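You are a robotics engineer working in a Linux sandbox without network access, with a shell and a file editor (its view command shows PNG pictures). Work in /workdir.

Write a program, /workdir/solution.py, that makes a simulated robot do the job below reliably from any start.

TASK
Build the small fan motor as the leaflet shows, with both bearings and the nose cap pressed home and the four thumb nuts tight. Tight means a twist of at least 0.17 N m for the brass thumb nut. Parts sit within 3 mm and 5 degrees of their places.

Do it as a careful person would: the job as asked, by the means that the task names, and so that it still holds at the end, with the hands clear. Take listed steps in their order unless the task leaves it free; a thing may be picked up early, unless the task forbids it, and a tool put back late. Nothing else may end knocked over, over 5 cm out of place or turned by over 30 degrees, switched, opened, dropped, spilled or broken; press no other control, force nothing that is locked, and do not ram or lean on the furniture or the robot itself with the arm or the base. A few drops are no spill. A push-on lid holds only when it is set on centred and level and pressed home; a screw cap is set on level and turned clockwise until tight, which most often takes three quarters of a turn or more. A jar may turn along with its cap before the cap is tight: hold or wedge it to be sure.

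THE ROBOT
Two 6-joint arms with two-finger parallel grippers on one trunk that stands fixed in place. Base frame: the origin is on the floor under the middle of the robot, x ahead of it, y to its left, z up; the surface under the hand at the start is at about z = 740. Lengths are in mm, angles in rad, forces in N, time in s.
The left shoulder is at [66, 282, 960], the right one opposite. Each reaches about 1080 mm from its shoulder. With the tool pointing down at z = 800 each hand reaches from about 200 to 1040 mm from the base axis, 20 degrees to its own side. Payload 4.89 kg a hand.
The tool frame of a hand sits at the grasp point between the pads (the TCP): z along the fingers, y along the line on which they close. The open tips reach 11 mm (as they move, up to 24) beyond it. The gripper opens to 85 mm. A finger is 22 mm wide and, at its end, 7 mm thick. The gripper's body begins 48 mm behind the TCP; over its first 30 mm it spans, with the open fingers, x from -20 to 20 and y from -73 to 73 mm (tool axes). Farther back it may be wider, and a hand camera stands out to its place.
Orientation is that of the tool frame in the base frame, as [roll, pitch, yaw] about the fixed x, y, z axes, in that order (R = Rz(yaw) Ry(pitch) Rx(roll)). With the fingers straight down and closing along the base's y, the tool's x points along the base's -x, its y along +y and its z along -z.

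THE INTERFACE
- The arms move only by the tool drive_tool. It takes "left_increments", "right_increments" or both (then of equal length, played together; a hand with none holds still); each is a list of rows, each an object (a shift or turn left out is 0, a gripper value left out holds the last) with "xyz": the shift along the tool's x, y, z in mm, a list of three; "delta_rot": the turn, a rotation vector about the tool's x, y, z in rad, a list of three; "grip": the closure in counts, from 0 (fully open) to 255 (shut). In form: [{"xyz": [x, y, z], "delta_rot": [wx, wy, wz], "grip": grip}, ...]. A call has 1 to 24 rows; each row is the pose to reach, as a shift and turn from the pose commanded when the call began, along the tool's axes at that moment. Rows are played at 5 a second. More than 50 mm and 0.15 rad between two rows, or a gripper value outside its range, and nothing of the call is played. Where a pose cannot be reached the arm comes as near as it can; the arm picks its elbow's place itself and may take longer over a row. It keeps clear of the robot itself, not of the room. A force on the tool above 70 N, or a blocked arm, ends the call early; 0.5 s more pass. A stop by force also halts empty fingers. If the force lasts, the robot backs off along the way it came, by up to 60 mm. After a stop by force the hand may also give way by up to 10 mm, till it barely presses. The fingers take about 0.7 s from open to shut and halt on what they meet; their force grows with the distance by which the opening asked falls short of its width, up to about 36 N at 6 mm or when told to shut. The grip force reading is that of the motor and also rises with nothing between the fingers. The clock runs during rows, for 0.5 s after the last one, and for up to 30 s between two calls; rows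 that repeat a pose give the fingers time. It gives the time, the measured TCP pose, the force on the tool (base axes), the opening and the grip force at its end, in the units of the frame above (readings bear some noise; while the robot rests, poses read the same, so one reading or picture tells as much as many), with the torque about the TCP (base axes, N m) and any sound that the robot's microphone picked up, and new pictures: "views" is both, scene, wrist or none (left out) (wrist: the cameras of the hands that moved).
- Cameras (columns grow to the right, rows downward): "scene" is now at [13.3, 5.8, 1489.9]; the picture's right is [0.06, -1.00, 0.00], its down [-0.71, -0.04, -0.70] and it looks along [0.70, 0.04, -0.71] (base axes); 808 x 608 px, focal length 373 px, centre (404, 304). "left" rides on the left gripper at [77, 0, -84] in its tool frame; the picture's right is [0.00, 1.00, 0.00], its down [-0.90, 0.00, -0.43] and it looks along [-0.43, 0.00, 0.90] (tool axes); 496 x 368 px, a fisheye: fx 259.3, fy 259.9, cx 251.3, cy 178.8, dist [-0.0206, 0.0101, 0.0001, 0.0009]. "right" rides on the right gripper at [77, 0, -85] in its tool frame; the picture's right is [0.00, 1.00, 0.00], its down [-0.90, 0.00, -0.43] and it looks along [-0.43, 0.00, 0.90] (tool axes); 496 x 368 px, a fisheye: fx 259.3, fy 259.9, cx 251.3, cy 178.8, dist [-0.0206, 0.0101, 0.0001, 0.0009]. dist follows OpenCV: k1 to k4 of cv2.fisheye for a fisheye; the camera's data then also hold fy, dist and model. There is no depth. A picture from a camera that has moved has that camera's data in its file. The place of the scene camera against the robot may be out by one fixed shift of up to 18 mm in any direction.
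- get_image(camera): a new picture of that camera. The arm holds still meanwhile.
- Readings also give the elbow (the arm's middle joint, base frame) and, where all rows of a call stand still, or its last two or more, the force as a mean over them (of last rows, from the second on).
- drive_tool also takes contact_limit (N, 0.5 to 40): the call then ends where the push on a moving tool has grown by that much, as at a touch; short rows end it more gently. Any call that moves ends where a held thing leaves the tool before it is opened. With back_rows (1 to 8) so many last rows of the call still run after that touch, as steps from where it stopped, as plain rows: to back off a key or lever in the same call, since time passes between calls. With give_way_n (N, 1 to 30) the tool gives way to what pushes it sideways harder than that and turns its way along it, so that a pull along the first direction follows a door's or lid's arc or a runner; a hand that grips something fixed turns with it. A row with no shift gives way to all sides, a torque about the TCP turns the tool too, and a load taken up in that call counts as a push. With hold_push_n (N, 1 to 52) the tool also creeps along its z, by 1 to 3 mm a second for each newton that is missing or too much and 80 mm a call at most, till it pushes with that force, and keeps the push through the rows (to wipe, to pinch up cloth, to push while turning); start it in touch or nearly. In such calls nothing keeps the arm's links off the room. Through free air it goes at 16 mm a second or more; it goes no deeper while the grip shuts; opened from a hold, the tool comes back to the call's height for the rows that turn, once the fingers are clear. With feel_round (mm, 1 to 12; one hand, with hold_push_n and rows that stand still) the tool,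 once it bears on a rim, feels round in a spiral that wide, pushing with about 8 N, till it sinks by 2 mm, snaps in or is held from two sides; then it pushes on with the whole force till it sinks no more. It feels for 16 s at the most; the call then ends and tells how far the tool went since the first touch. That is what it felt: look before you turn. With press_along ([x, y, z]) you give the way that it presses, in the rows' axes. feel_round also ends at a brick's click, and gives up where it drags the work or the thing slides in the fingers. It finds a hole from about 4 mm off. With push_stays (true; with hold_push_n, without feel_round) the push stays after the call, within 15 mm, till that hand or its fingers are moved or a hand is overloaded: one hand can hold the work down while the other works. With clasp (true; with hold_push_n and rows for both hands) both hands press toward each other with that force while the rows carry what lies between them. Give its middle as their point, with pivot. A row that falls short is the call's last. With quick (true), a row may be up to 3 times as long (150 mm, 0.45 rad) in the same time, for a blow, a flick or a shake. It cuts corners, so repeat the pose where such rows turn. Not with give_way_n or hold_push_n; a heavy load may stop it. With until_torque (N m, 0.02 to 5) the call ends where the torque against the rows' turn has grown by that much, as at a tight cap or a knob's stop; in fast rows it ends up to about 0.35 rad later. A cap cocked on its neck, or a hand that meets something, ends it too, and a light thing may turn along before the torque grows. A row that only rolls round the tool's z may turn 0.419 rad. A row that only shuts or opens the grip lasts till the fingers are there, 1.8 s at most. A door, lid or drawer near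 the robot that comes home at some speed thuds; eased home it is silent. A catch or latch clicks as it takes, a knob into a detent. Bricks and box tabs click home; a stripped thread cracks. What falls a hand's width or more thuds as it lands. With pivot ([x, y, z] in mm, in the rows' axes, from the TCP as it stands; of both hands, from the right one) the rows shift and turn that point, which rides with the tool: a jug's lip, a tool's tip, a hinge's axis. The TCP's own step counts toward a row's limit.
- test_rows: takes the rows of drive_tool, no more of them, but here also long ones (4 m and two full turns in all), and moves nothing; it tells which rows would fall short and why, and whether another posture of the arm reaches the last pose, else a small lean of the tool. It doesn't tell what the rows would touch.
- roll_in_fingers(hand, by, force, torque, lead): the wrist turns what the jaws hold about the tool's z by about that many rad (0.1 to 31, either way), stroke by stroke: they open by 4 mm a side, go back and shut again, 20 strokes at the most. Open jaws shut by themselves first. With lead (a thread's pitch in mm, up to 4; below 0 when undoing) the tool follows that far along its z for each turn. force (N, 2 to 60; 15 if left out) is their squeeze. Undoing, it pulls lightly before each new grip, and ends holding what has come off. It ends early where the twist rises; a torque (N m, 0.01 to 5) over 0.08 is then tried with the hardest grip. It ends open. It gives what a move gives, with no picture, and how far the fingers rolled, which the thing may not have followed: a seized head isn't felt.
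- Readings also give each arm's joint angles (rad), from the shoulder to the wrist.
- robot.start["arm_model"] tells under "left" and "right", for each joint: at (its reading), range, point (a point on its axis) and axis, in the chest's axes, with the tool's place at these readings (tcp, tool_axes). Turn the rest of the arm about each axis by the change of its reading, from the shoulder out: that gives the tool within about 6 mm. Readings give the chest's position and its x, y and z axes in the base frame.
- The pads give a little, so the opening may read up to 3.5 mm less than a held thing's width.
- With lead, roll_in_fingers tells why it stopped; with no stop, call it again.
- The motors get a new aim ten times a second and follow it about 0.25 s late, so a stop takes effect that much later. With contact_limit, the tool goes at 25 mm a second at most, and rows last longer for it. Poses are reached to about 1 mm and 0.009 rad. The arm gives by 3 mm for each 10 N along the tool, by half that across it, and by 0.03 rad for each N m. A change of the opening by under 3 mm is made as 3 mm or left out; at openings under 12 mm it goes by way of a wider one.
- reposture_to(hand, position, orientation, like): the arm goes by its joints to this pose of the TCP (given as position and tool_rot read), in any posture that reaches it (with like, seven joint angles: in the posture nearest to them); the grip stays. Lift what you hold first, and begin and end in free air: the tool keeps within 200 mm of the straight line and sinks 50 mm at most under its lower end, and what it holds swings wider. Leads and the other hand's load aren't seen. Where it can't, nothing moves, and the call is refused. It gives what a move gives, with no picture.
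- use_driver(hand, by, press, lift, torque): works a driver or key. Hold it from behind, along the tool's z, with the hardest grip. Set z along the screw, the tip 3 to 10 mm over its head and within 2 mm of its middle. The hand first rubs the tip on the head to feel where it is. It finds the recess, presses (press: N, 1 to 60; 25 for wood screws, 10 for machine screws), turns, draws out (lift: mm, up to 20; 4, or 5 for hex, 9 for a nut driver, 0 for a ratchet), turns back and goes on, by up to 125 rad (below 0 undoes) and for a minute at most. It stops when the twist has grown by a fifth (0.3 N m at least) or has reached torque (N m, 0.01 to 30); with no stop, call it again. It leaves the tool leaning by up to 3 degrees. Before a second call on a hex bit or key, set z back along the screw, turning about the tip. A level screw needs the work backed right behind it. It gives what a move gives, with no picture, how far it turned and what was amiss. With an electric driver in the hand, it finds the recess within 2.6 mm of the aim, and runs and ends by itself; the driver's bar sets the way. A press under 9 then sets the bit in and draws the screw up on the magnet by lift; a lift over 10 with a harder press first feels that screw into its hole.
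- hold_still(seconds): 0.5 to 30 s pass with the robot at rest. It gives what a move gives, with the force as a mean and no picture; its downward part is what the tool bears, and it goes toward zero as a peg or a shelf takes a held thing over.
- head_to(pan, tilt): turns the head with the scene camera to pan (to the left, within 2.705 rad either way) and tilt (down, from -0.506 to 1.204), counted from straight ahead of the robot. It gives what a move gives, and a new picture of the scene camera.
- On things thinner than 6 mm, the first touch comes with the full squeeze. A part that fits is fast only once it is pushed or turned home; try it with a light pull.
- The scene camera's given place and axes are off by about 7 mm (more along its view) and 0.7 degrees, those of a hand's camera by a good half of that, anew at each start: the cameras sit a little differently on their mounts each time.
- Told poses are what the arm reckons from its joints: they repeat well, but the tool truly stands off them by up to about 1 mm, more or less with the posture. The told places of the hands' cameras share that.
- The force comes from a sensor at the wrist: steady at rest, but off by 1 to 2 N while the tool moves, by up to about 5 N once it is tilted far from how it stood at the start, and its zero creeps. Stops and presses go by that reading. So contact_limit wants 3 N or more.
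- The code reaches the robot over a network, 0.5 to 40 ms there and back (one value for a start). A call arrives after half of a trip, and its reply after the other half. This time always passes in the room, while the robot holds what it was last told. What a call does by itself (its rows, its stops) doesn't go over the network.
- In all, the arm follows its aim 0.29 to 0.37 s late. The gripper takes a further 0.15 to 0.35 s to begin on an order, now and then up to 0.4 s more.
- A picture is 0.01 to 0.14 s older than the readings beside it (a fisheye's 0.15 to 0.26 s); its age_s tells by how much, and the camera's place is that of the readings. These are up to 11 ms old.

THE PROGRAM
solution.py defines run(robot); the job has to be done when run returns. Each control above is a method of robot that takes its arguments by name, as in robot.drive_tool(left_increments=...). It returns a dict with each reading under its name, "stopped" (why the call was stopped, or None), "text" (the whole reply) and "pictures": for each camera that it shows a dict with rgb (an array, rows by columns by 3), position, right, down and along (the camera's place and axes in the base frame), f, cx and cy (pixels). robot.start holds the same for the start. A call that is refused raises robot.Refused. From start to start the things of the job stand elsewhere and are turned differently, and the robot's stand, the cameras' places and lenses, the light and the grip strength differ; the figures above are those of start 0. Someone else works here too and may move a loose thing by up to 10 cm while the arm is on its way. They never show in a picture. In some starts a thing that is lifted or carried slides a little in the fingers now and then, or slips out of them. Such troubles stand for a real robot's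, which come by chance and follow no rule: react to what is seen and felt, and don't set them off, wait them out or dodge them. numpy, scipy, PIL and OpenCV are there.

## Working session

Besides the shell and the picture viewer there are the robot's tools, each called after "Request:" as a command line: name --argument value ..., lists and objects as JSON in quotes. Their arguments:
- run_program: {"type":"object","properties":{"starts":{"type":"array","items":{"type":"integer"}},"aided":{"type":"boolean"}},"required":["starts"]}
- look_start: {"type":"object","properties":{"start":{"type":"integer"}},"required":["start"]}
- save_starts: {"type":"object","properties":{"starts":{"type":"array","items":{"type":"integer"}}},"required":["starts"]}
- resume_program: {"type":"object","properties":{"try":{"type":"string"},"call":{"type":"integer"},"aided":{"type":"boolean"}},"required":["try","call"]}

Start 0 reads:
time_s: 0.0
left_position: [637.2, 311.2, 1036.4]
left_tool_rot: [-3.14, 0.0, -3.14]
left_ft_force: [0.0, 0.0, 0.0]
left_moment: [0.0, 0.0, 0.0]
left_opening: 85.2
left_finger_force: 0.0
left_joint angles: [-0.044, 0.218, 0.0, 1.602, 1.82, 1.569, -0.042]
left_elbow: [151.8, 417.2, 1375.2]
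right_position: [656.5, -233.4, 1018.0]
right_tool_rot: [-3.142, 0.0, -3.142]
right_ft_force: [0.0, 0.0, 0.0]
right_moment: [0.0, 0.0, 0.0]
right_opening: 85.2
right_finger_force: 0.1
right_joint angles: [0.087, 0.318, 0.0, 1.522, 1.838, 1.571, 0.087]
right_elbow: [191.0, -402.1, 1363.9]
chest position: [0.1, 0.1, 959.9]
chest axes: [[1.0, 0.0, 0.0], [0.0, 1.0, 0.0], [0.0, 0.0, 1.0]]
head pan, tilt: [0.058, 0.792]
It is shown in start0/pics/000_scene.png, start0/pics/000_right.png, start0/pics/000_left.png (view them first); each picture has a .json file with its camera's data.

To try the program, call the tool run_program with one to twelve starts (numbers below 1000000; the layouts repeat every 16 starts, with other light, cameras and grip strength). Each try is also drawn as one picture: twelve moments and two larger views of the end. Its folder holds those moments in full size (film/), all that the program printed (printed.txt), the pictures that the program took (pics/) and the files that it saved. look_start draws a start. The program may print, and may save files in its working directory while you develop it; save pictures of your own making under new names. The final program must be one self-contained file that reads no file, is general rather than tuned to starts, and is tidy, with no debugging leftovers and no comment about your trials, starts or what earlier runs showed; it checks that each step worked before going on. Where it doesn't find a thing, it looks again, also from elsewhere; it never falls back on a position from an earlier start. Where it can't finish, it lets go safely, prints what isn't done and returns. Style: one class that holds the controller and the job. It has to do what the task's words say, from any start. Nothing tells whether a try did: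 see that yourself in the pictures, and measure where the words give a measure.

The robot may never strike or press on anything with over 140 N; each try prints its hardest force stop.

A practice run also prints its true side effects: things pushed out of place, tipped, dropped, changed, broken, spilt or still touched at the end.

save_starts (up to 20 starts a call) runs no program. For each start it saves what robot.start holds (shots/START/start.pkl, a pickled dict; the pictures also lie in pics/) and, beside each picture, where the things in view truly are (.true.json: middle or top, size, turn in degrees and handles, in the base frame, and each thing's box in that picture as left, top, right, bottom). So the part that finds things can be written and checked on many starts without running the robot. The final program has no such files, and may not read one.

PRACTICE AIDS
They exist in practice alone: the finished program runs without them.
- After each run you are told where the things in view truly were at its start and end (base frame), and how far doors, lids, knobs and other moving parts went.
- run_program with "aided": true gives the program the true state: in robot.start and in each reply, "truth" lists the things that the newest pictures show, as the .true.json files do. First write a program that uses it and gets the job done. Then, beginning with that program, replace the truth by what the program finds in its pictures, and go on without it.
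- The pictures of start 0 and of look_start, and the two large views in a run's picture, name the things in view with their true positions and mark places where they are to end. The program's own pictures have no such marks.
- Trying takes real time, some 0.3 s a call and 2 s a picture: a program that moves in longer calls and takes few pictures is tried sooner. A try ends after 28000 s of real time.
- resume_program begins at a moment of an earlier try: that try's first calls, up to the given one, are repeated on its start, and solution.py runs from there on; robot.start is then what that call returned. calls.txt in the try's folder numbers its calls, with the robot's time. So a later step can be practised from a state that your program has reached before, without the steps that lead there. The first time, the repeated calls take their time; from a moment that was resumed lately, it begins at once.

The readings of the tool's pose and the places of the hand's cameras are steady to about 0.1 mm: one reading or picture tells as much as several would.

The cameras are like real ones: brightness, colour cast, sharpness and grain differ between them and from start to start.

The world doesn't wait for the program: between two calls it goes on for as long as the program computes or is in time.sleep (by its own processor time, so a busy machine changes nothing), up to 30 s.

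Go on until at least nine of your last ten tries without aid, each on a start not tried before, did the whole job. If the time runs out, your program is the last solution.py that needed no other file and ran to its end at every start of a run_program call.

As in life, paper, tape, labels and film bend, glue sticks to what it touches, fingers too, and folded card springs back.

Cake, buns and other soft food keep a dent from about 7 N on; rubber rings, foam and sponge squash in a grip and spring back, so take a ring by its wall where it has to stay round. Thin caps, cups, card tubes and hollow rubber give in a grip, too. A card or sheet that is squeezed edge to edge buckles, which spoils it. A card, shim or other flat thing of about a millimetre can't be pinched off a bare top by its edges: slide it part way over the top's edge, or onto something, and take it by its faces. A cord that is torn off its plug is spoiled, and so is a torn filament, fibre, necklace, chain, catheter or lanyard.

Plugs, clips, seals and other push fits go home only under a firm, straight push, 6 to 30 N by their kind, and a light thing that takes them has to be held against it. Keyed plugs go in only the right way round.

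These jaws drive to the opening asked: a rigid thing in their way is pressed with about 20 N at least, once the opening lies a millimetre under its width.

```bash
cd /workdir; ls -laR . | head -100; nproc; free -g; python3 -c "import cv2, scipy, numpy; print(cv2.__version__, scipy.__version__, numpy.__version__)"
```

```text
.:
total 16
drwxr-xr-x  4 agent agent 4096 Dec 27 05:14 .
drwxr-xr-x 22 root  root  4096 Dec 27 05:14 ..
drwxr-xr-x  2 agent agent 4096 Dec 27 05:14 pics
drwxr-xr-x  3 agent agent 4096 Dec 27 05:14 start0

./pics:
total 8
drwxr-xr-x 2 agent agent 4096 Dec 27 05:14 .
drwxr-xr-x 4 agent agent 4096 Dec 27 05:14 ..

./start0:
total 12
drwxr-xr-x 3 agent agent 4096 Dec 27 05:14 .
drwxr-xr-x 4 agent agent 4096 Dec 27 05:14 ..
drwxr-xr-x 2 agent agent 4096 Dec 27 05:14 pics

./start0/pics:
total 1348
drwxr-xr-x 2 agent agent   4096 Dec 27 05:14 .
drwxr-xr-x 3 agent agent   4096 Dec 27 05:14 ..
-rw-r--r-- 1 agent agent    268 Jan  1  1970 000_left.json
-rw-r--r-- 1 agent agent 310019 Jan  1  1970 000_left.png
-rw-r--r-- 1 agent agent    265 Jan  1  1970 000_right.json
-rw-r--r-- 1 agent agent 294621 Jan  1  1970 000_right.png
-rw-r--r-- 1 agent agent    193 Jan  1  1970 000_scene.json
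-rw-r--r-- 1 agent agent 751694 Jan  1  1970 000_scene.png
2
               total        used        free      shared  buff/cache   available
Mem:               3           0           3           0           0           3
Swap:              0           0           0
4.12.0 1.16.1 2.3.5
```

View /workdir/start0/pics/000_scene.png

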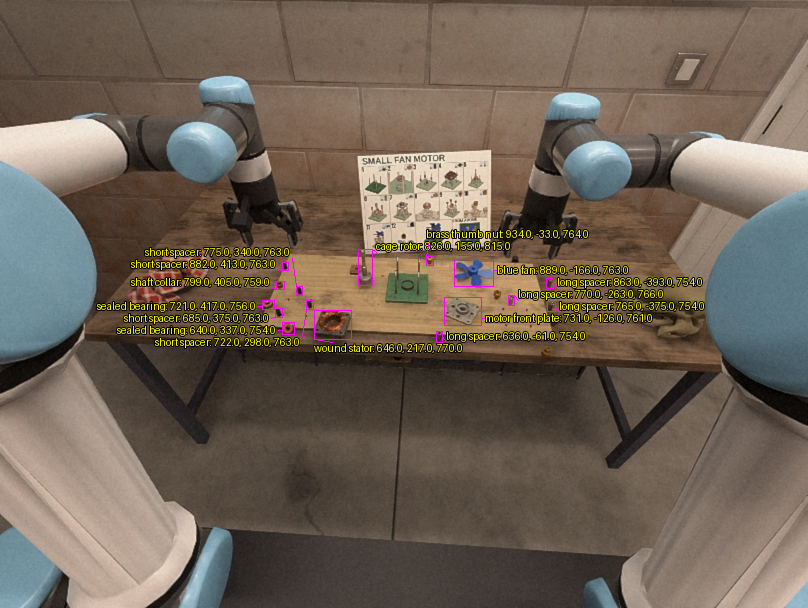

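View /workdir/start0/pics/000_right.png

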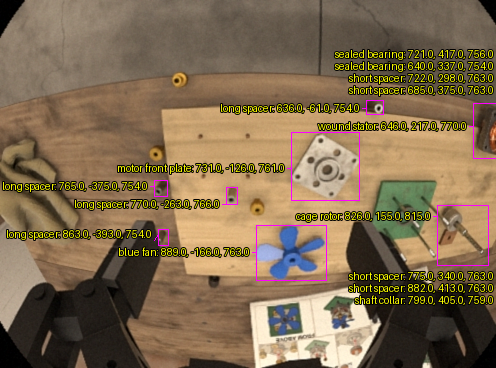

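View /workdir/start0/pics/000_left.png

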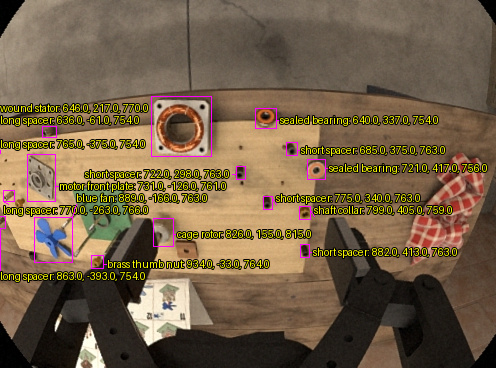

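Request:
save_starts --starts '[0,1,2,3,4,5,6,7,8,9,10,11,12,13,14,15]'

```text
shots/0: start.pkl, pics/000_scene.true.json, pics/000_right.true.json, pics/000_left.true.json
shots/1: start.pkl, pics/000_scene.true.json, pics/000_right.true.json, pics/000_left.true.json
shots/2: start.pkl, pics/000_scene.true.json, pics/000_right.true.json, pics/000_left.true.json
shots/3: start.pkl, pics/000_scene.true.json, pics/000_right.true.json, pics/000_left.true.json
shots/4: start.pkl, pics/000_scene.true.json, pics/000_right.true.json, pics/000_left.true.json
shots/5: start.pkl, pics/000_scene.true.json, pics/000_right.true.json, pics/000_left.true.json
shots/6: start.pkl, pics/000_scene.true.json, pics/000_right.true.json, pics/000_left.true.json
shots/7: start.pkl, pics/000_scene.true.json, pics/000_right.true.json, pics/000_left.true.json
shots/8: start.pkl, pics/000_scene.true.json, pics/000_right.true.json, pics/000_left.true.json
shots/9: start.pkl, pics/000_scene.true.json, pics/000_right.true.json, pics/000_left.true.json
shots/10: start.pkl, pics/000_scene.true.json, pics/000_right.true.json, pics/000_left.true.json
shots/11: start.pkl, pics/000_scene.true.json, pics/000_right.true.json, pics/000_left.true.json
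shots/12: start.pkl, pics/000_scene.true.json, pics/000_right.true.json, pics/000_left.true.json
shots/13: start.pkl, pics/000_scene.true.json, pics/000_right.true.json, pics/000_left.true.json
shots/14: start.pkl, pics/000_scene.true.json, pics/000_right.true.json, pics/000_left.true.json
shots/15: start.pkl, pics/000_scene.true.json, pics/000_right.true.json, pics/000_left.true.json
```

```bash
cd /workdir; cat start0/pics/*.json; ls -R shots | head -40; which gcc g++ cc; pip list 2>/dev/null
```

```text
{"position": [560.6, 311.0, 1121.4], "right": [-0.0022, 1.0, -0.0004], "down": [0.902, 0.0022, 0.4318], "along": [0.4318, 0.0006, -0.902], "f": 259.3, "cx": 251.3, "cy": 178.8, "fy": 259.9, "dist": [-0.0206, 0.0101, 0.0001, 0.0009], "model": "fisheye", "age_s": 0.207}{"position": [579.1, -234.0, 1102.9], "right": [-0.0013, 1.0, 0.0], "down": [0.9023, 0.0012, 0.431], "along": [0.431, 0.0006, -0.9023], "f": 259.3, "cx": 251.3, "cy": 178.8, "fy": 259.9, "dist": [-0.0206, 0.0101, 0.0001, 0.0009], "model": "fisheye", "age_s": 0.176}{"position": [13.3, 5.8, 1489.9], "right": [0.0577, -0.9983, 0.0], "down": [-0.7102, -0.0411, -0.7028], "along": [0.7016, 0.0406, -0.7114], "f": 373.3, "cx": 404.0, "cy": 304.0, "age_s": 0.081}shots:
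0
1
10
11
12
13
14
15
2
3
4
5
6
7
8
9

shots/0:
pics
start.pkl

shots/0/pics:
000_left.json
000_left.png
000_left.true.json
000_right.json
000_right.png
000_right.true.json
000_scene.json
000_scene.png
000_scene.true.json

shots/1:
pics
start.pkl

shots/1/pics:
000_left.json
000_left.pngwhich: no gcc in (/usr/local/sbin:/usr/local/bin:/usr/sbin:/usr/bin:/sbin:/bin)
which: no g++ in (/usr/local/sbin:/usr/local/bin:/usr/sbin:/usr/bin:/sbin:/bin)
which: no cc in (/usr/local/sbin:/usr/local/bin:/usr/sbin:/usr/bin:/sbin:/bin)
```

View /workdir/shots/0/pics/000_scene.png

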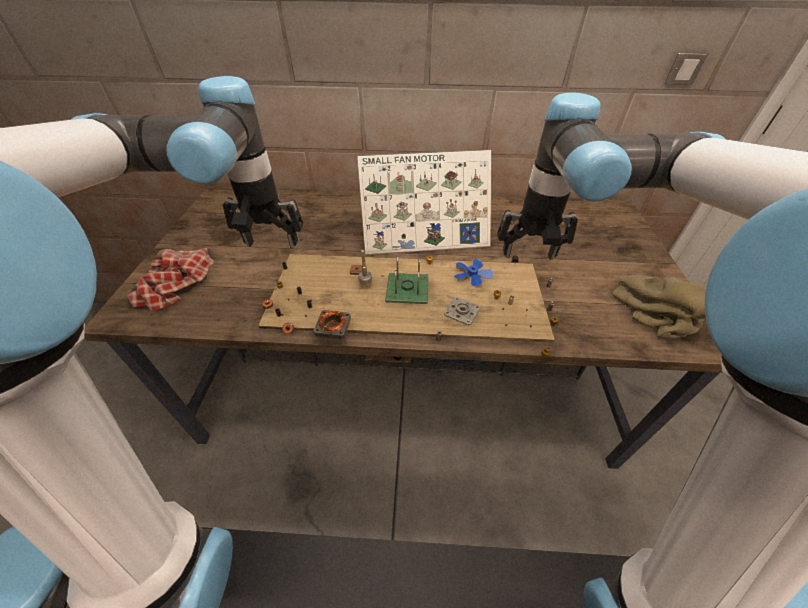

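```bash
cd /workdir; cat > tr.py <<'E'
import json,sys,glob
for s in range(16):
    seen={}
    for c in ['scene','left','right']:
        d=json.load(open(f'shots/{s}/pics/000_{c}.true.json'))
        for t in d['things']:
            seen[(t['name'],tuple(t['centre']))]=t
        ks=[k for k in d if k not in('things','time_s')]
        if ks: print(ks)
    print('== start',s,len(seen))
    if s in map(int,sys.argv[1:]):
        for k in sorted(seen):
            t=seen[k]; print('  ',t['name'],t['centre'],t['size'],t['yaw'],t['tilt'],t['foot_top_z'],{a:b for a,b in t.items() if a not in('name','centre','size','yaw','tilt','foot_top_z','box')})
E
python3 tr.py 0 1 2 3
python3 -c "
import cv2,numpy as np
ims=[cv2.imread(f'shots/{s}/pics/000_scene.png')[130:400,170:650] for s in range(16)]
for k in range(2):
    cv2.imwrite(f'm{k}.png',np.vstack([np.hstack([cv2.resize(ims[k*8+r*2+c],None,fx=1.6,fy=1.6,interpolation=cv2.INTER_CUBIC) for c in range(2)]) for r in range(4)]))
"
```

```text
== start 0 16
   blue fan [889.0, -166.0, 763.0] [117.0, 121.0, 22.0] -170.0 0 [752.0, 774.0] {}
   brass thumb nut [934.0, -33.0, 764.0] [21.0, 21.0, 24.0] 13.0 0 [752.0, 776.0] {}
   cage rotor [826.0, 155.0, 815.0] [41.0, 41.0, 127.0] 89.0 0 [752.0, 879.0] {}
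   long spacer [636.0, -61.0, 754.0] [13.0, 13.0, 28.0] -161.0 0 [740.0, 768.0] {}
   long spacer [765.0, -375.0, 754.0] [13.0, 13.0, 28.0] -124.0 0 [740.0, 768.0] {}
   long spacer [770.0, -263.0, 766.0] [13.0, 13.0, 28.0] -95.0 0 [752.0, 780.0] {}
   long spacer [863.0, -393.0, 754.0] [13.0, 13.0, 28.0] -70.0 0 [740.0, 768.0] {}
   motor front plate [731.0, -126.0, 761.0] [80.0, 80.0, 18.0] -117.0 0 [752.0, 770.0] {}
   sealed bearing [640.0, 337.0, 754.0] [30.0, 30.0, 9.0] -144.0 46 [736.0, 771.0] {}
   sealed bearing [721.0, 417.0, 756.0] [30.0, 30.0, 9.0] 45.0 0 [752.0, 761.0] {}
   shaft collar [799.0, 405.0, 759.0] [18.0, 17.0, 14.0] 139.0 0 [752.0, 766.0] {}
   short spacer [685.0, 375.0, 763.0] [13.0, 13.0, 22.0] 110.0 0 [752.0, 774.0] {}
   short spacer [722.0, 298.0, 763.0] [13.0, 13.0, 22.0] 58.0 0 [752.0, 774.0] {}
   short spacer [775.0, 340.0, 763.0] [13.0, 13.0, 22.0] -101.0 0 [752.0, 774.0] {}
   short spacer [882.0, 413.0, 763.0] [13.0, 13.0, 22.0] -95.0 0 [752.0, 774.0] {}
   wound stator [646.0, 217.0, 770.0] [80.0, 80.0, 37.0] 175.0 0 [752.0, 789.0] {}
== start 1 16
   blue fan [720.0, -188.0, 763.0] [117.0, 121.0, 22.0] -90.0 0 [752.0, 774.0] {}
   brass thumb nut [721.0, -292.0, 764.0] [21.0, 21.0, 24.0] -19.0 0 [752.0, 776.0] {}
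   cage rotor [703.0, 145.0, 815.0] [41.0, 41.0, 127.0] 149.0 0 [752.0, 879.0] {}
   long spacer [590.0, -422.0, 754.0] [13.0, 13.0, 28.0] 96.0 0 [740.0, 768.0] {}
   long spacer [625.0, -292.0, 766.0] [13.0, 13.0, 28.0] 116.0 0 [752.0, 780.0] {}
   long spacer [646.0, -398.0, 766.0] [13.0, 13.0, 28.0] 70.0 0 [752.0, 780.0] {}
   long spacer [766.0, -44.0, 766.0] [13.0, 13.0, 28.0] 142.0 0 [752.0, 780.0] {}
   motor front plate [522.0, -238.0, 761.0] [80.0, 80.0, 18.0] 7.0 0 [752.0, 770.0] {}
   sealed bearing [648.0, 438.0, 744.0] [30.0, 30.0, 9.0] -58.0 0 [740.0, 749.0] {}
   sealed bearing [779.0, 217.0, 756.0] [30.0, 30.0, 9.0] -106.0 0 [752.0, 761.0] {}
   shaft collar [672.0, 306.0, 759.0] [18.0, 17.0, 14.0] 57.0 0 [752.0, 766.0] {}
   short spacer [535.0, 315.0, 763.0] [13.0, 13.0, 22.0] -90.0 0 [752.0, 774.0] {}
   short spacer [556.0, 247.0, 763.0] [13.0, 13.0, 22.0] -90.0 0 [752.0, 774.0] {}
   short spacer [732.0, 342.0, 763.0] [13.0, 13.0, 22.0] 47.0 0 [752.0, 774.0] {}
   short spacer [755.0, 312.0, 763.0] [13.0, 13.0, 22.0] 34.0 0 [752.0, 774.0] {}
   wound stator [540.0, 156.0, 770.0] [80.0, 80.0, 37.0] -144.0 0 [752.0, 789.0] {}
== start 2 16
   blue fan [770.0, -188.0, 763.0] [117.0, 121.0, 22.0] -90.0 0 [752.0, 774.0] {}
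   brass thumb nut [721.0, -344.0, 764.0] [21.0, 21.0, 24.0] 39.0 0 [752.0, 776.0] {}
   cage rotor [773.0, 167.0, 815.0] [41.0, 41.0, 127.0] -100.0 0 [752.0, 879.0] {}
   long spacer [563.0, -312.0, 766.0] [13.0, 13.0, 28.0] -81.0 0 [752.0, 780.0] {}
   long spacer [728.0, -390.0, 766.0] [13.0, 13.0, 28.0] 140.0 0 [752.0, 780.0] {}
   long spacer [765.0, -436.0, 754.0] [13.0, 13.0, 28.0] -63.0 0 [740.0, 768.0] {}
   long spacer [866.0, -221.0, 754.0] [13.0, 13.0, 28.0] 130.0 0 [740.0, 768.0] {}
   motor front plate [567.0, -241.0, 761.0] [80.0, 80.0, 18.0] -14.0 0 [752.0, 770.0] {}
   sealed bearing [639.0, 207.0, 756.0] [30.0, 30.0, 9.0] 23.0 0 [752.0, 761.0] {}
   sealed bearing [692.0, 300.0, 756.0] [30.0, 30.0, 9.0] -135.0 0 [752.0, 761.0] {}
   shaft collar [849.0, 342.0, 759.0] [18.0, 17.0, 14.0] 49.0 0 [752.0, 766.0] {}
   short spacer [565.0, 248.0, 763.0] [13.0, 13.0, 22.0] -124.0 0 [752.0, 774.0] {}
   short spacer [566.0, 330.0, 763.0] [13.0, 13.0, 22.0] 2.0 0 [752.0, 774.0] {}
   short spacer [617.0, 361.0, 763.0] [13.0, 13.0, 22.0] -114.0 0 [752.0, 774.0] {}
   short spacer [784.0, 281.0, 763.0] [13.0, 13.0, 22.0] -102.0 0 [752.0, 774.0] {}
   wound stator [572.0, 4.0, 770.0] [80.0, 80.0, 37.0] -166.0 0 [752.0, 789.0] {}
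== start 3 16
   blue fan [720.0, -139.0, 763.0] [117.0, 121.0, 22.0] -90.0 0 [752.0, 774.0] {}
   brass thumb nut [616.0, -187.0, 764.0] [21.0, 21.0, 24.0] -107.0 0 [752.0, 776.0] {}
   cage rotor [763.0, 137.0, 815.0] [41.0, 41.0, 127.0] -146.0 0 [752.0, 879.0] {}
   long spacer [508.0, -247.0, 766.0] [13.0, 13.0, 28.0] 167.0 0 [752.0, 780.0] {}
   long spacer [623.0, -231.0, 766.0] [13.0, 13.0, 28.0] 29.0 0 [752.0, 780.0] {}
   long spacer [677.0, -388.0, 754.0] [13.0, 13.0, 28.0] -164.0 0 [740.0, 768.0] {}
   long spacer [789.0, -356.0, 766.0] [13.0, 13.0, 28.0] 35.0 0 [752.0, 780.0] {}
   motor front plate [505.0, -122.0, 761.0] [80.0, 80.0, 18.0] -2.0 0 [752.0, 770.0] {}
   sealed bearing [484.0, 283.0, 751.0] [30.0, 30.0, 9.0] 164.0 30 [738.0, 764.0] {}
   sealed bearing [711.0, 341.0, 756.0] [30.0, 30.0, 9.0] 16.0 0 [752.0, 761.0] {}
   shaft collar [780.0, 437.0, 749.0] [18.0, 17.0, 14.0] 2.0 90 [736.0, 761.0] {}
   short spacer [544.0, 431.0, 751.0] [13.0, 13.0, 22.0] 140.0 0 [740.0, 762.0] {}
   short spacer [712.0, 401.0, 763.0] [13.0, 13.0, 22.0] -118.0 0 [752.0, 774.0] {}
   short spacer [804.0, 356.0, 763.0] [13.0, 13.0, 22.0] 166.0 0 [752.0, 774.0] {}
   short spacer [814.0, 408.0, 751.0] [13.0, 13.0, 22.0] 162.0 0 [740.0, 762.0] {}
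   wound stator [517.0, 2.0, 770.0] [80.0, 80.0, 37.0] 38.0 0 [752.0, 789.0] {}
== start 4 16
== start 5 16
== start 6 16
== start 7 16
== start 8 16
== start 9 16
== start 10 16
== start 11 16
== start 12 16
== start 13 16
== start 14 16
== start 15 16
```

View /workdir/m0.png

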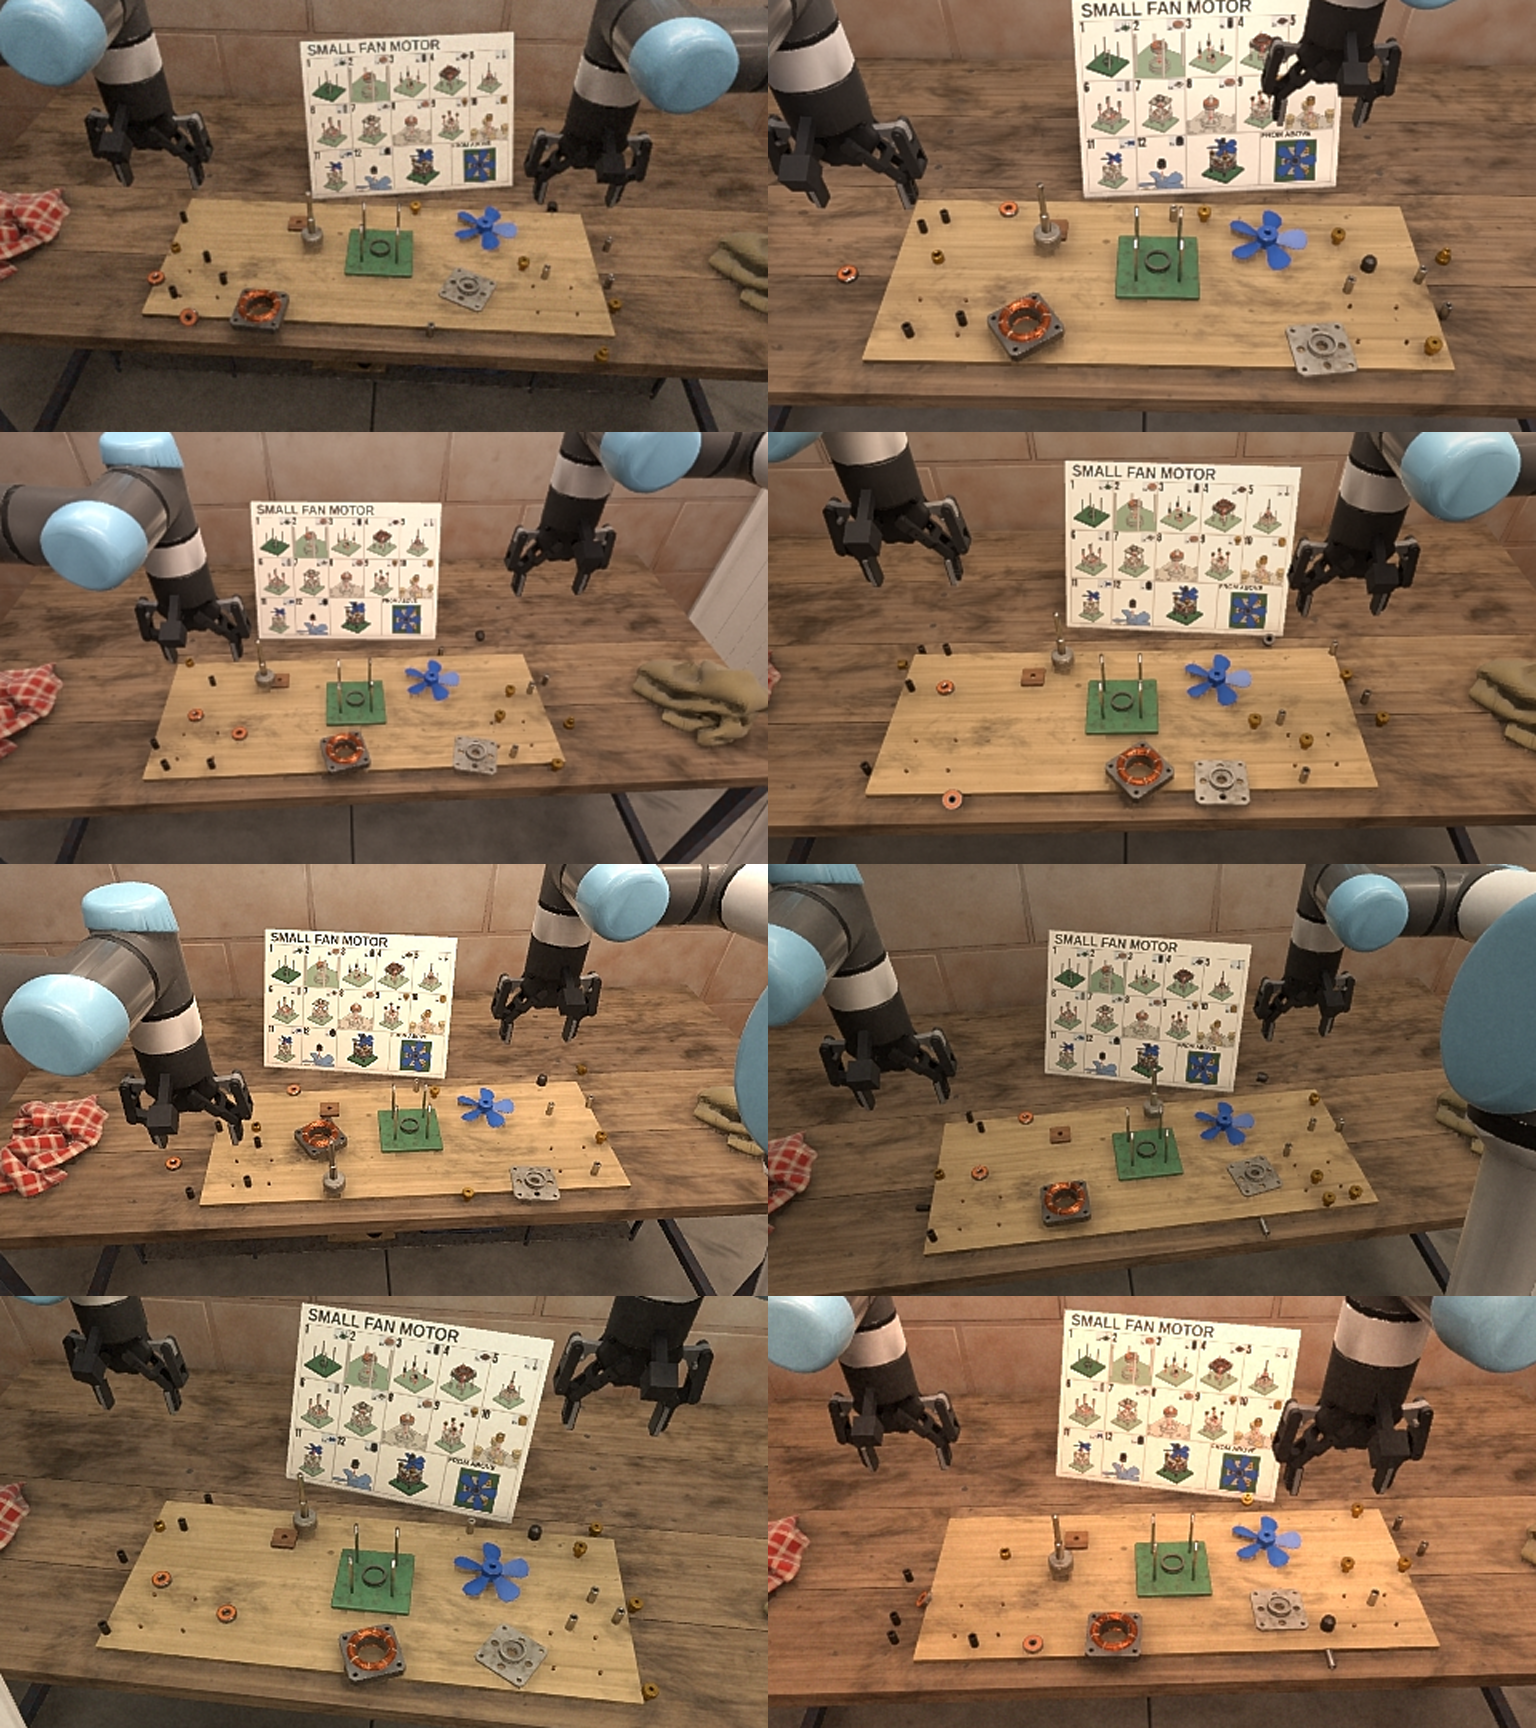

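View /workdir/m1.png

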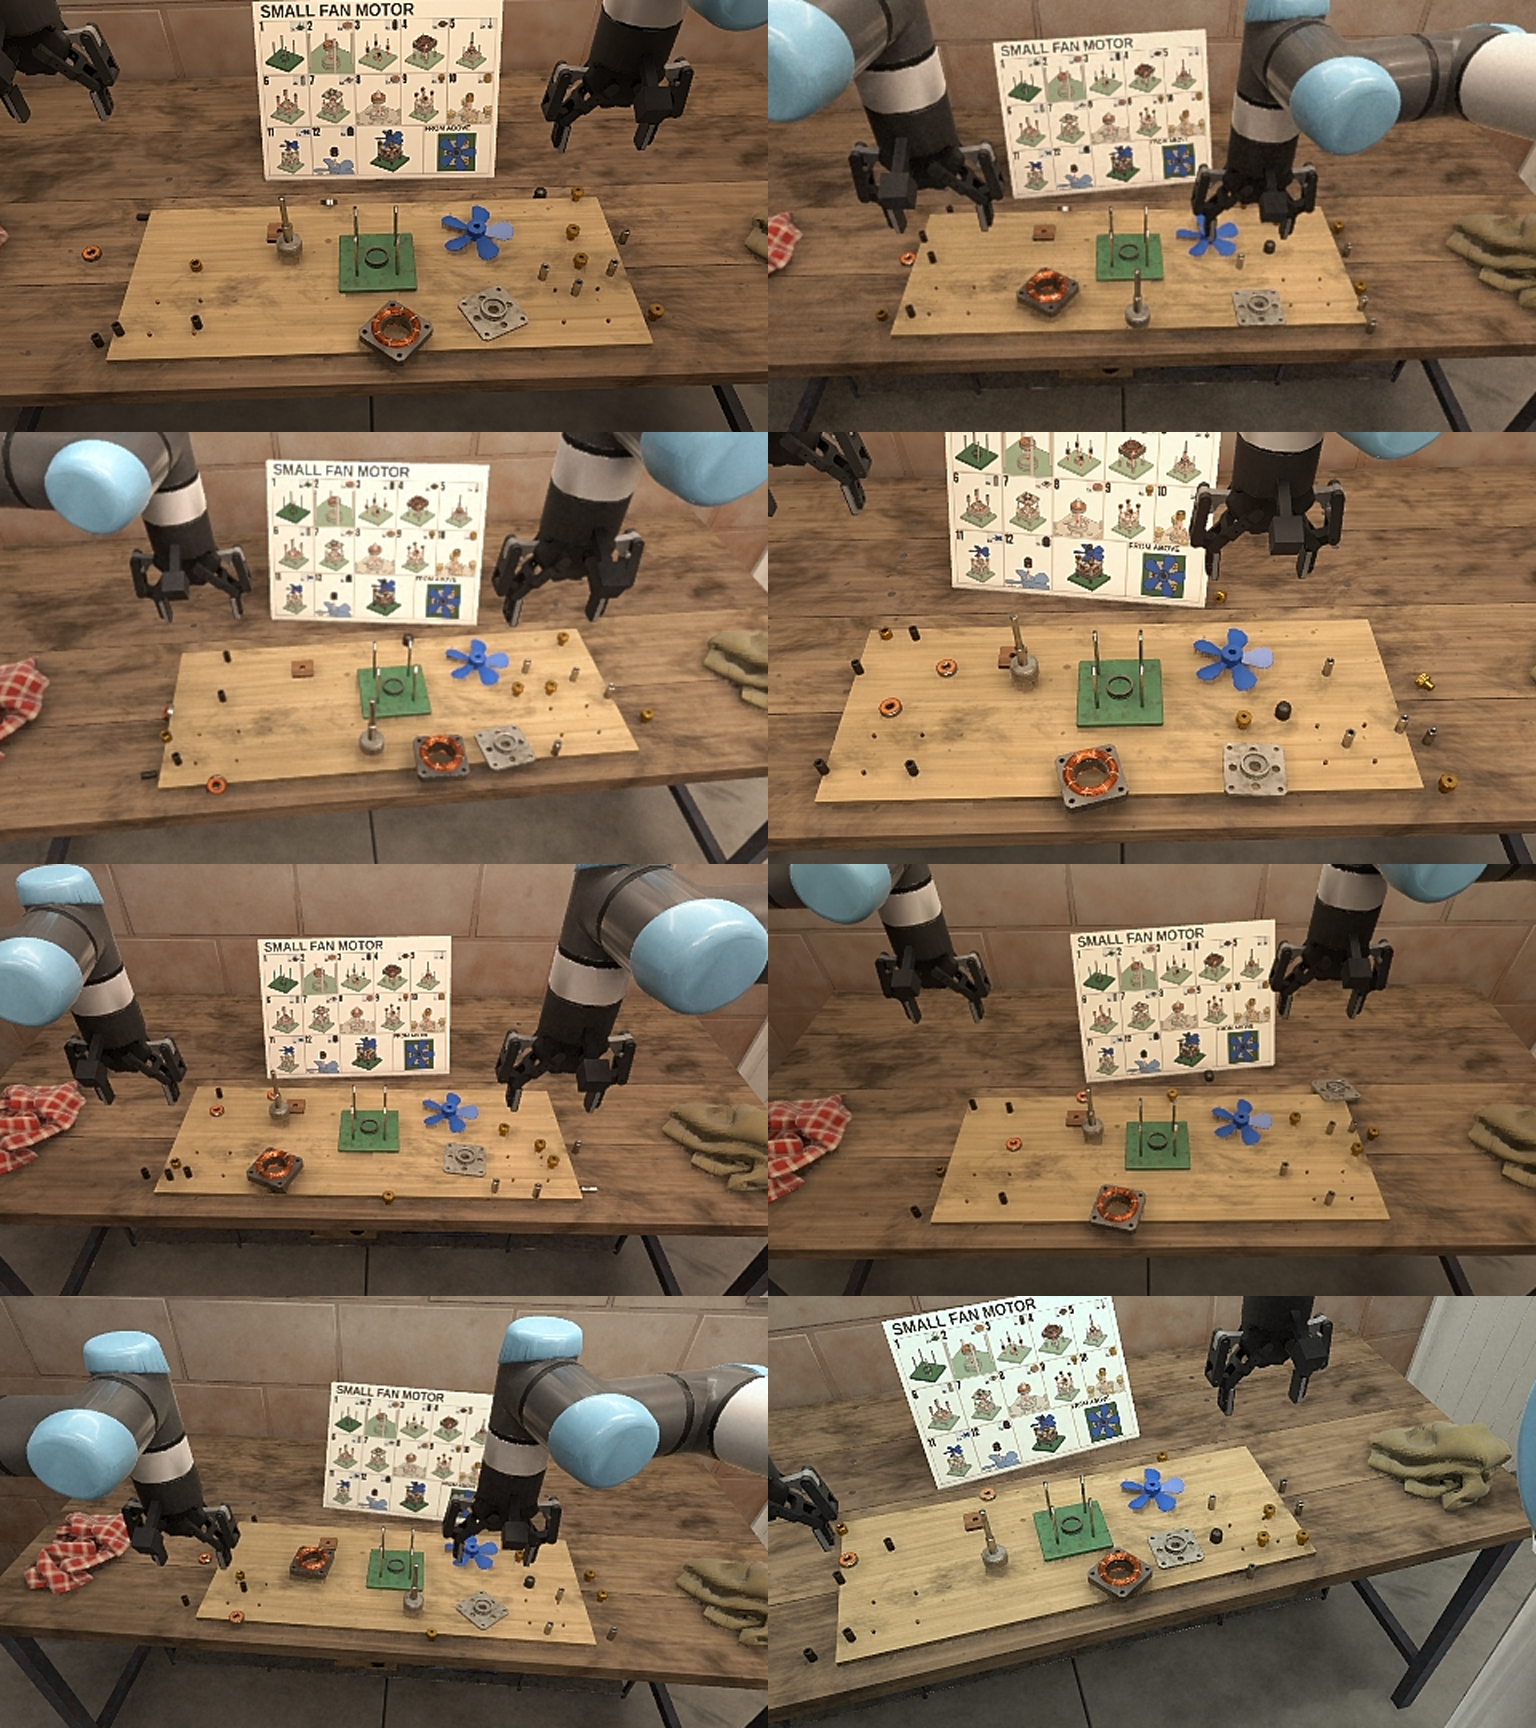

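```bash
cd /workdir; python3 tr.py 0 1 2 3 4 5 6 7 8 9 10 11 12 13 14 15 | awk '/==/{print;next} {print}' | grep -v "\] -\?[0-9.]* 0 \[" ; python3 -c "
import pickle
for s in range(16):
    d=pickle.load(open(f'shots/{s}/start.pkl','rb'))
    print(s,d['left_position'],d['left_tool_rot'],d['right_position'],d['right_tool_rot'],d['chest position'],d['head pan, tilt'],d['pictures']['scene']['f'],d['pictures']['left']['f'],d['pictures']['right']['f'],d['pictures']['left']['rgb'].shape, d['pictures']['scene']['position'])
"
```

```text
== start 0 16
   sealed bearing [640.0, 337.0, 754.0] [30.0, 30.0, 9.0] -144.0 46 [736.0, 771.0] {}
== start 1 16
== start 2 16
== start 3 16
   sealed bearing [484.0, 283.0, 751.0] [30.0, 30.0, 9.0] 164.0 30 [738.0, 764.0] {}
   shaft collar [780.0, 437.0, 749.0] [18.0, 17.0, 14.0] 2.0 90 [736.0, 761.0] {}
== start 4 16
== start 5 16
   long spacer [524.0, -295.0, 746.0] [13.0, 13.0, 28.0] 90.0 90 [738.0, 754.0] {}
   short spacer [646.0, 285.0, 746.0] [13.0, 13.0, 22.0] -8.0 90 [738.0, 754.0] {}
== start 6 16
== start 7 16
   brass thumb nut [887.0, -222.0, 755.0] [21.0, 21.0, 24.0] -27.0 160 [739.0, 770.0] {}
   long spacer [530.0, -292.0, 746.0] [13.0, 13.0, 28.0] 90.0 90 [738.0, 754.0] {}
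   sealed bearing [659.0, 326.0, 753.0] [30.0, 30.0, 9.0] -176.0 42 [739.0, 767.0] {}
== start 8 16
   sealed bearing [811.0, 60.0, 753.0] [30.0, 30.0, 9.0] -101.0 44 [737.0, 769.0] {}
   short spacer [793.0, 381.0, 746.0] [13.0, 13.0, 22.0] 176.0 90 [738.0, 754.0] {}
== start 9 16
   sealed bearing [962.0, 105.0, 752.0] [30.0, 30.0, 9.0] -157.0 40 [737.0, 768.0] {}
== start 10 16
   sealed bearing [541.0, 178.0, 754.0] [30.0, 30.0, 9.0] 98.0 54 [737.0, 771.0] {}
   sealed bearing [703.0, 274.0, 754.0] [30.0, 30.0, 9.0] 33.0 51 [734.0, 773.0] {}
   short spacer [576.0, 289.0, 746.0] [13.0, 13.0, 22.0] -174.0 90 [738.0, 754.0] {}
== start 11 16
   brass thumb nut [817.0, -135.0, 750.0] [21.0, 21.0, 24.0] 77.0 72 [732.0, 767.0] {}
== start 12 16
   long spacer [672.0, -378.0, 746.0] [13.0, 13.0, 28.0] 0.0 90 [738.0, 754.0] {}
== start 13 16
   motor front plate [819.0, -397.0, 758.0] [80.0, 80.0, 18.0] -82.0 12 [740.0, 777.0] {}
== start 14 16
== start 15 16
0 [637.2, 311.2, 1036.4] [-3.14, 0.0, -3.14] [656.5, -233.4, 1018.0] [-3.142, 0.0, -3.142] [0.1, 0.1, 959.9] [0.058, 0.792] 373.3 259.3 259.3 (368, 496, 3) [  13.3    5.8 1489.9]
1 [527.5, 293.3, 1011.8] [-3.142, 0.0, -3.14] [672.7, -205.0, 1017.2] [3.141, -0.002, -3.14] [0.1, 0.0, 960.1] [0.021, 0.846] 415.1 259.3 259.3 (368, 496, 3) [   9.6    1.9 1484.5]
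2 [578.6, 202.8, 1012.2] [-3.142, 0.0, -3.14] [639.2, -315.3, 1072.6] [3.141, 0.0, 3.141] [0.0, 0.1, 960.1] [-0.066, 0.822] 306.9 259.3 259.3 (368, 496, 3) [  11.3   -6.5 1487. ]
3 [582.4, 263.2, 1084.2] [3.141, 0.0, 3.141] [594.3, -259.5, 1019.5] [-3.141, 0.0, -3.141] [-0.0, -0.0, 960.0] [-0.007, 0.859] 362.3 259.3 259.3 (368, 496, 3) [ 8.8000e+00 -7.0000e-01  1.4834e+03]
4 [527.7, 189.2, 1023.2] [3.141, 0.0, 3.141] [695.8, -287.3, 1049.1] [3.142, 0.0, -3.142] [0.0, 0.1, 960.0] [-0.058, 0.768] 339.2 259.3 259.3 (368, 496, 3) [  14.8   -5.8 1492.4]
5 [585.7, 215.9, 1045.5] [-3.142, 0.0, -3.14] [709.4, -360.7, 1011.4] [-3.138, 0.002, -3.14] [0.2, 0.1, 960.0] [-0.148, 0.801] 338.3 259.3 259.3 (368, 496, 3) [  11.6  -14.7 1488.9]
6 [671.1, 405.7, 1017.8] [-3.141, 0.0, 3.142] [598.0, -186.6, 1092.6] [3.142, 0.0, 3.141] [-0.0, 0.1, 960.0] [0.115, 0.864] 379.4 259.3 259.3 (368, 496, 3) [   7.8   10.9 1482.9]
7 [677.7, 286.9, 1007.1] [-3.142, -0.002, 3.141] [517.0, -217.4, 1088.6] [-3.142, 0.0, 3.141] [-0.0, -0.1, 960.0] [-0.042, 0.819] 388.8 259.3 259.3 (368, 496, 3) [  11.5   -4.  1487.3]
8 [604.3, 328.3, 1090.0] [3.142, 0.0, 3.14] [574.1, -276.8, 1050.0] [3.141, 0.0, -3.142] [-0.1, 0.0, 960.0] [-0.033, 0.862] 384.6 259.3 259.3 (368, 496, 3) [   8.6   -3.2 1483.1]
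9 [527.6, 189.2, 1081.2] [3.141, 0.0, 3.142] [585.5, -167.0, 1008.8] [3.141, 0.0, 3.142] [0.1, -0.0, 960.0] [-0.049, 0.773] 374.3 259.3 259.3 (368, 496, 3) [  14.5   -4.8 1491.7]
10 [656.5, 158.7, 1001.3] [3.142, 0.0, -3.141] [495.2, -262.5, 1095.6] [-3.141, 0.0, -3.141] [0.1, 0.1, 960.0] [-0.101, 0.829] 356.1 259.3 259.3 (368, 496, 3) [  10.4   -9.8 1486.1]
11 [613.6, 344.4, 1074.6] [3.141, 0.0, -3.141] [546.1, -123.5, 1032.4] [3.141, -0.002, -3.14] [0.1, -0.0, 960.1] [-0.012, 0.895] 417.9 259.3 259.3 (368, 496, 3) [ 6.10e+00 -1.10e+00  1.48e+03]
12 [601.4, 349.2, 1013.7] [3.141, 0.0, -3.141] [522.3, -203.3, 1078.6] [-3.142, 0.0, 3.142] [0.1, 0.1, 959.9] [0.023, 0.761] 334.6 259.3 259.3 (368, 496, 3) [  15.3    2.2 1493. ]
13 [664.4, 297.4, 1050.4] [3.142, 0.0, -3.141] [616.7, -237.4, 1083.2] [-3.14, -0.002, 3.142] [0.0, -0.1, 960.0] [-0.002, 0.852] 323.7 259.3 259.3 (368, 496, 3) [ 9.3000e+00 -1.0000e-01  1.4841e+03]
14 [526.1, 314.4, 1020.3] [-3.14, 0.0, -3.14] [549.5, -109.2, 1040.0] [3.14, 0.0, 3.142] [0.0, 0.0, 960.1] [0.082, 0.759] 310.7 259.3 259.3 (368, 496, 3) [  15.1    8.2 1493.1]
15 [568.6, 229.4, 1009.2] [-3.141, 0.001, 3.141] [589.4, -352.2, 1080.3] [-3.142, 0.0, -3.141] [0.2, -0.1, 960.0] [-0.283, 0.85] 370.7 259.3 259.3 (368, 496, 3) [   5.6  -26.6 1484.2]
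```

```bash
cd /workdir; python3 -c "
import pickle,numpy as np
d=pickle.load(open('shots/3/start.pkl','rb'))
p=d['pictures']['scene']
def ray(u,v): 
    r=p['along']+p['right']*(u-p['cx'])/p['f']+p['down']*(v-p['cy'])/p['f']; return r
def hit(u,v,z):
    r=ray(u,v); return p['position']+r*(z-p['position'][2])/r[2]
def cv(x,y): return 170+(x-768)/1.6,130+(y-432)/1.6
for x,y,z in [(1068,626,740),(1283,636,740),(866,795,752),(1378,787,752),(1336,648,752),(922,648,752),(1086,733,760),(1158,734,760)]:
    print(hit(*cv(x,y),z))
for x,y in [(1065,460),(1301,467)]:
    r=ray(*cv(x,y))
    print([ (p['position']+r*(z-p['position'][2])/r[2]).round() for z in (950,1000,1020,1050)])
"
```

```text
[867.20505759 136.9947159  740.        ]
[ 835.30443786 -274.732804    740.        ]
[477.56152236 404.92513564 752.        ]
[ 485.81145191 -356.7485287   752.        ]
[ 788.52190912 -362.24452211  752.        ]
[794.30232659 398.3367243  752.        ]
[586.01259274  84.9149083  760.        ]
[583.10572211 -29.84979498 760.        ]
[array([1111.,  141.,  950.]), array([1008.,  128., 1000.]), array([ 966.,  122., 1020.]), array([ 904.,  114., 1050.])]
[array([1079., -311.,  950.]), array([ 979., -282., 1000.]), array([ 939., -270., 1020.]), array([ 879., -253., 1050.])]
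```

```bash
mkdir -p /workdir/dev && cd /workdir; cat > dev/base.py <<'E'
import numpy as np, cv2, pickle, time
from scipy.spatial.transform import Rotation as Rot

DOWN = np.diag([-1.0, 1.0, -1.0])
def rz(a): return Rot.from_rotvec([0,0,a]).as_matrix()
def ry(a): return Rot.from_rotvec([0,a,0]).as_matrix()
def rx(a): return Rot.from_rotvec([a,0,0]).as_matrix()

class Ctl:
    def __init__(s, robot):
        s.robot = robot; s.r = robot.start; s.n = 0
        s.cmd = {h: s.pose(h) for h in ('left','right')}
    def pose(s, h):
        return np.array(s.r[h+'_position'], float), Rot.from_euler('xyz', s.r[h+'_tool_rot']).as_matrix()
    def rows(s, h, p, R, step=45, astep=0.14, nmin=1):
        p0, R0 = s.cmd[h]
        d = R0.T @ (np.asarray(p, float)-p0); w = Rot.from_matrix(R0.T @ R).as_rotvec()
        n = int(max(nmin, np.ceil(np.linalg.norm(d)/step), np.ceil(np.linalg.norm(w)/astep)))
        return d, w, n
    def move(s, h, p, R=None, grip=None, step=45, astep=0.14, hold=0, **kw):
        p = np.asarray(p, float)
        if R is None: R = s.cmd[h][1]
        while True:
            d, w, n = s.rows(h, p, R, step, astep)
            m = min(n, 24-hold)
            rows = [dict(xyz=(d*(i+1)/n).tolist(), delta_rot=(w*(i+1)/n).tolist()) for i in range(m)]
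            if m == n: rows += [dict(rows[-1]) for _ in range(hold)]
            if grip is not None:
                for r in rows: r['grip'] = grip
            k = dict(kw)
            if m < n: k.pop('views', None)
            s.r = s.robot.drive_tool(**{h+'_increments': rows}, **k)
            p0, R0 = s.cmd[h]
            if s.r['stopped']:
                s.cmd[h] = s.pose(h); return s.r
            s.cmd[h] = (p0+R0@d*m/n, R0@Rot.from_rotvec(w*m/n).as_matrix())
            if m == n: return s.r
    def snap(s, cam, name=None):
        r = s.robot.get_image(camera=cam)
        pic = r['pictures'][cam]
        if name:
            pickle.dump(dict(pic=pic, r={k:v for k,v in r.items() if k!='pictures'}), open(name+'.pkl','wb'))
        return pic
E
cat > dev/e1.py <<'E'
def run(robot):
    c = Ctl(robot)
    print(robot.start['text'])
    c.move('left',[560,380,1080])
    R = ry(-0.75)@DOWN
    i=0
    for z,x in ((965,905),(895,885),(830,865)):
        for y in (70,0,-70,-140,-210) if z!=895 else (-210,-140,-70,0,70):
            # camera aims at (x,y,z) from 135 mm
            Rr = ry(-0.75 if z>850 else -0.6)@DOWN
            along = Rr@np.array([-0.43,0,0.90])
            cam = np.array([x+0.07*y,y,z])-along*150
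            p = cam-Rr@np.array([77,0,-84])
            if i==0: c.move('right',p+[-80,0,60],Rr)
            r = c.move('right',p,Rr,hold=2,views='wrist')
            print(i,p,r['right_position'],r['stopped']); i+=1
    print(r['text'])
    print({k:v for k,v in r.items() if k not in('pictures','text')})
E
cat dev/base.py dev/e1.py > solution.py
```

```text
(no output)
```

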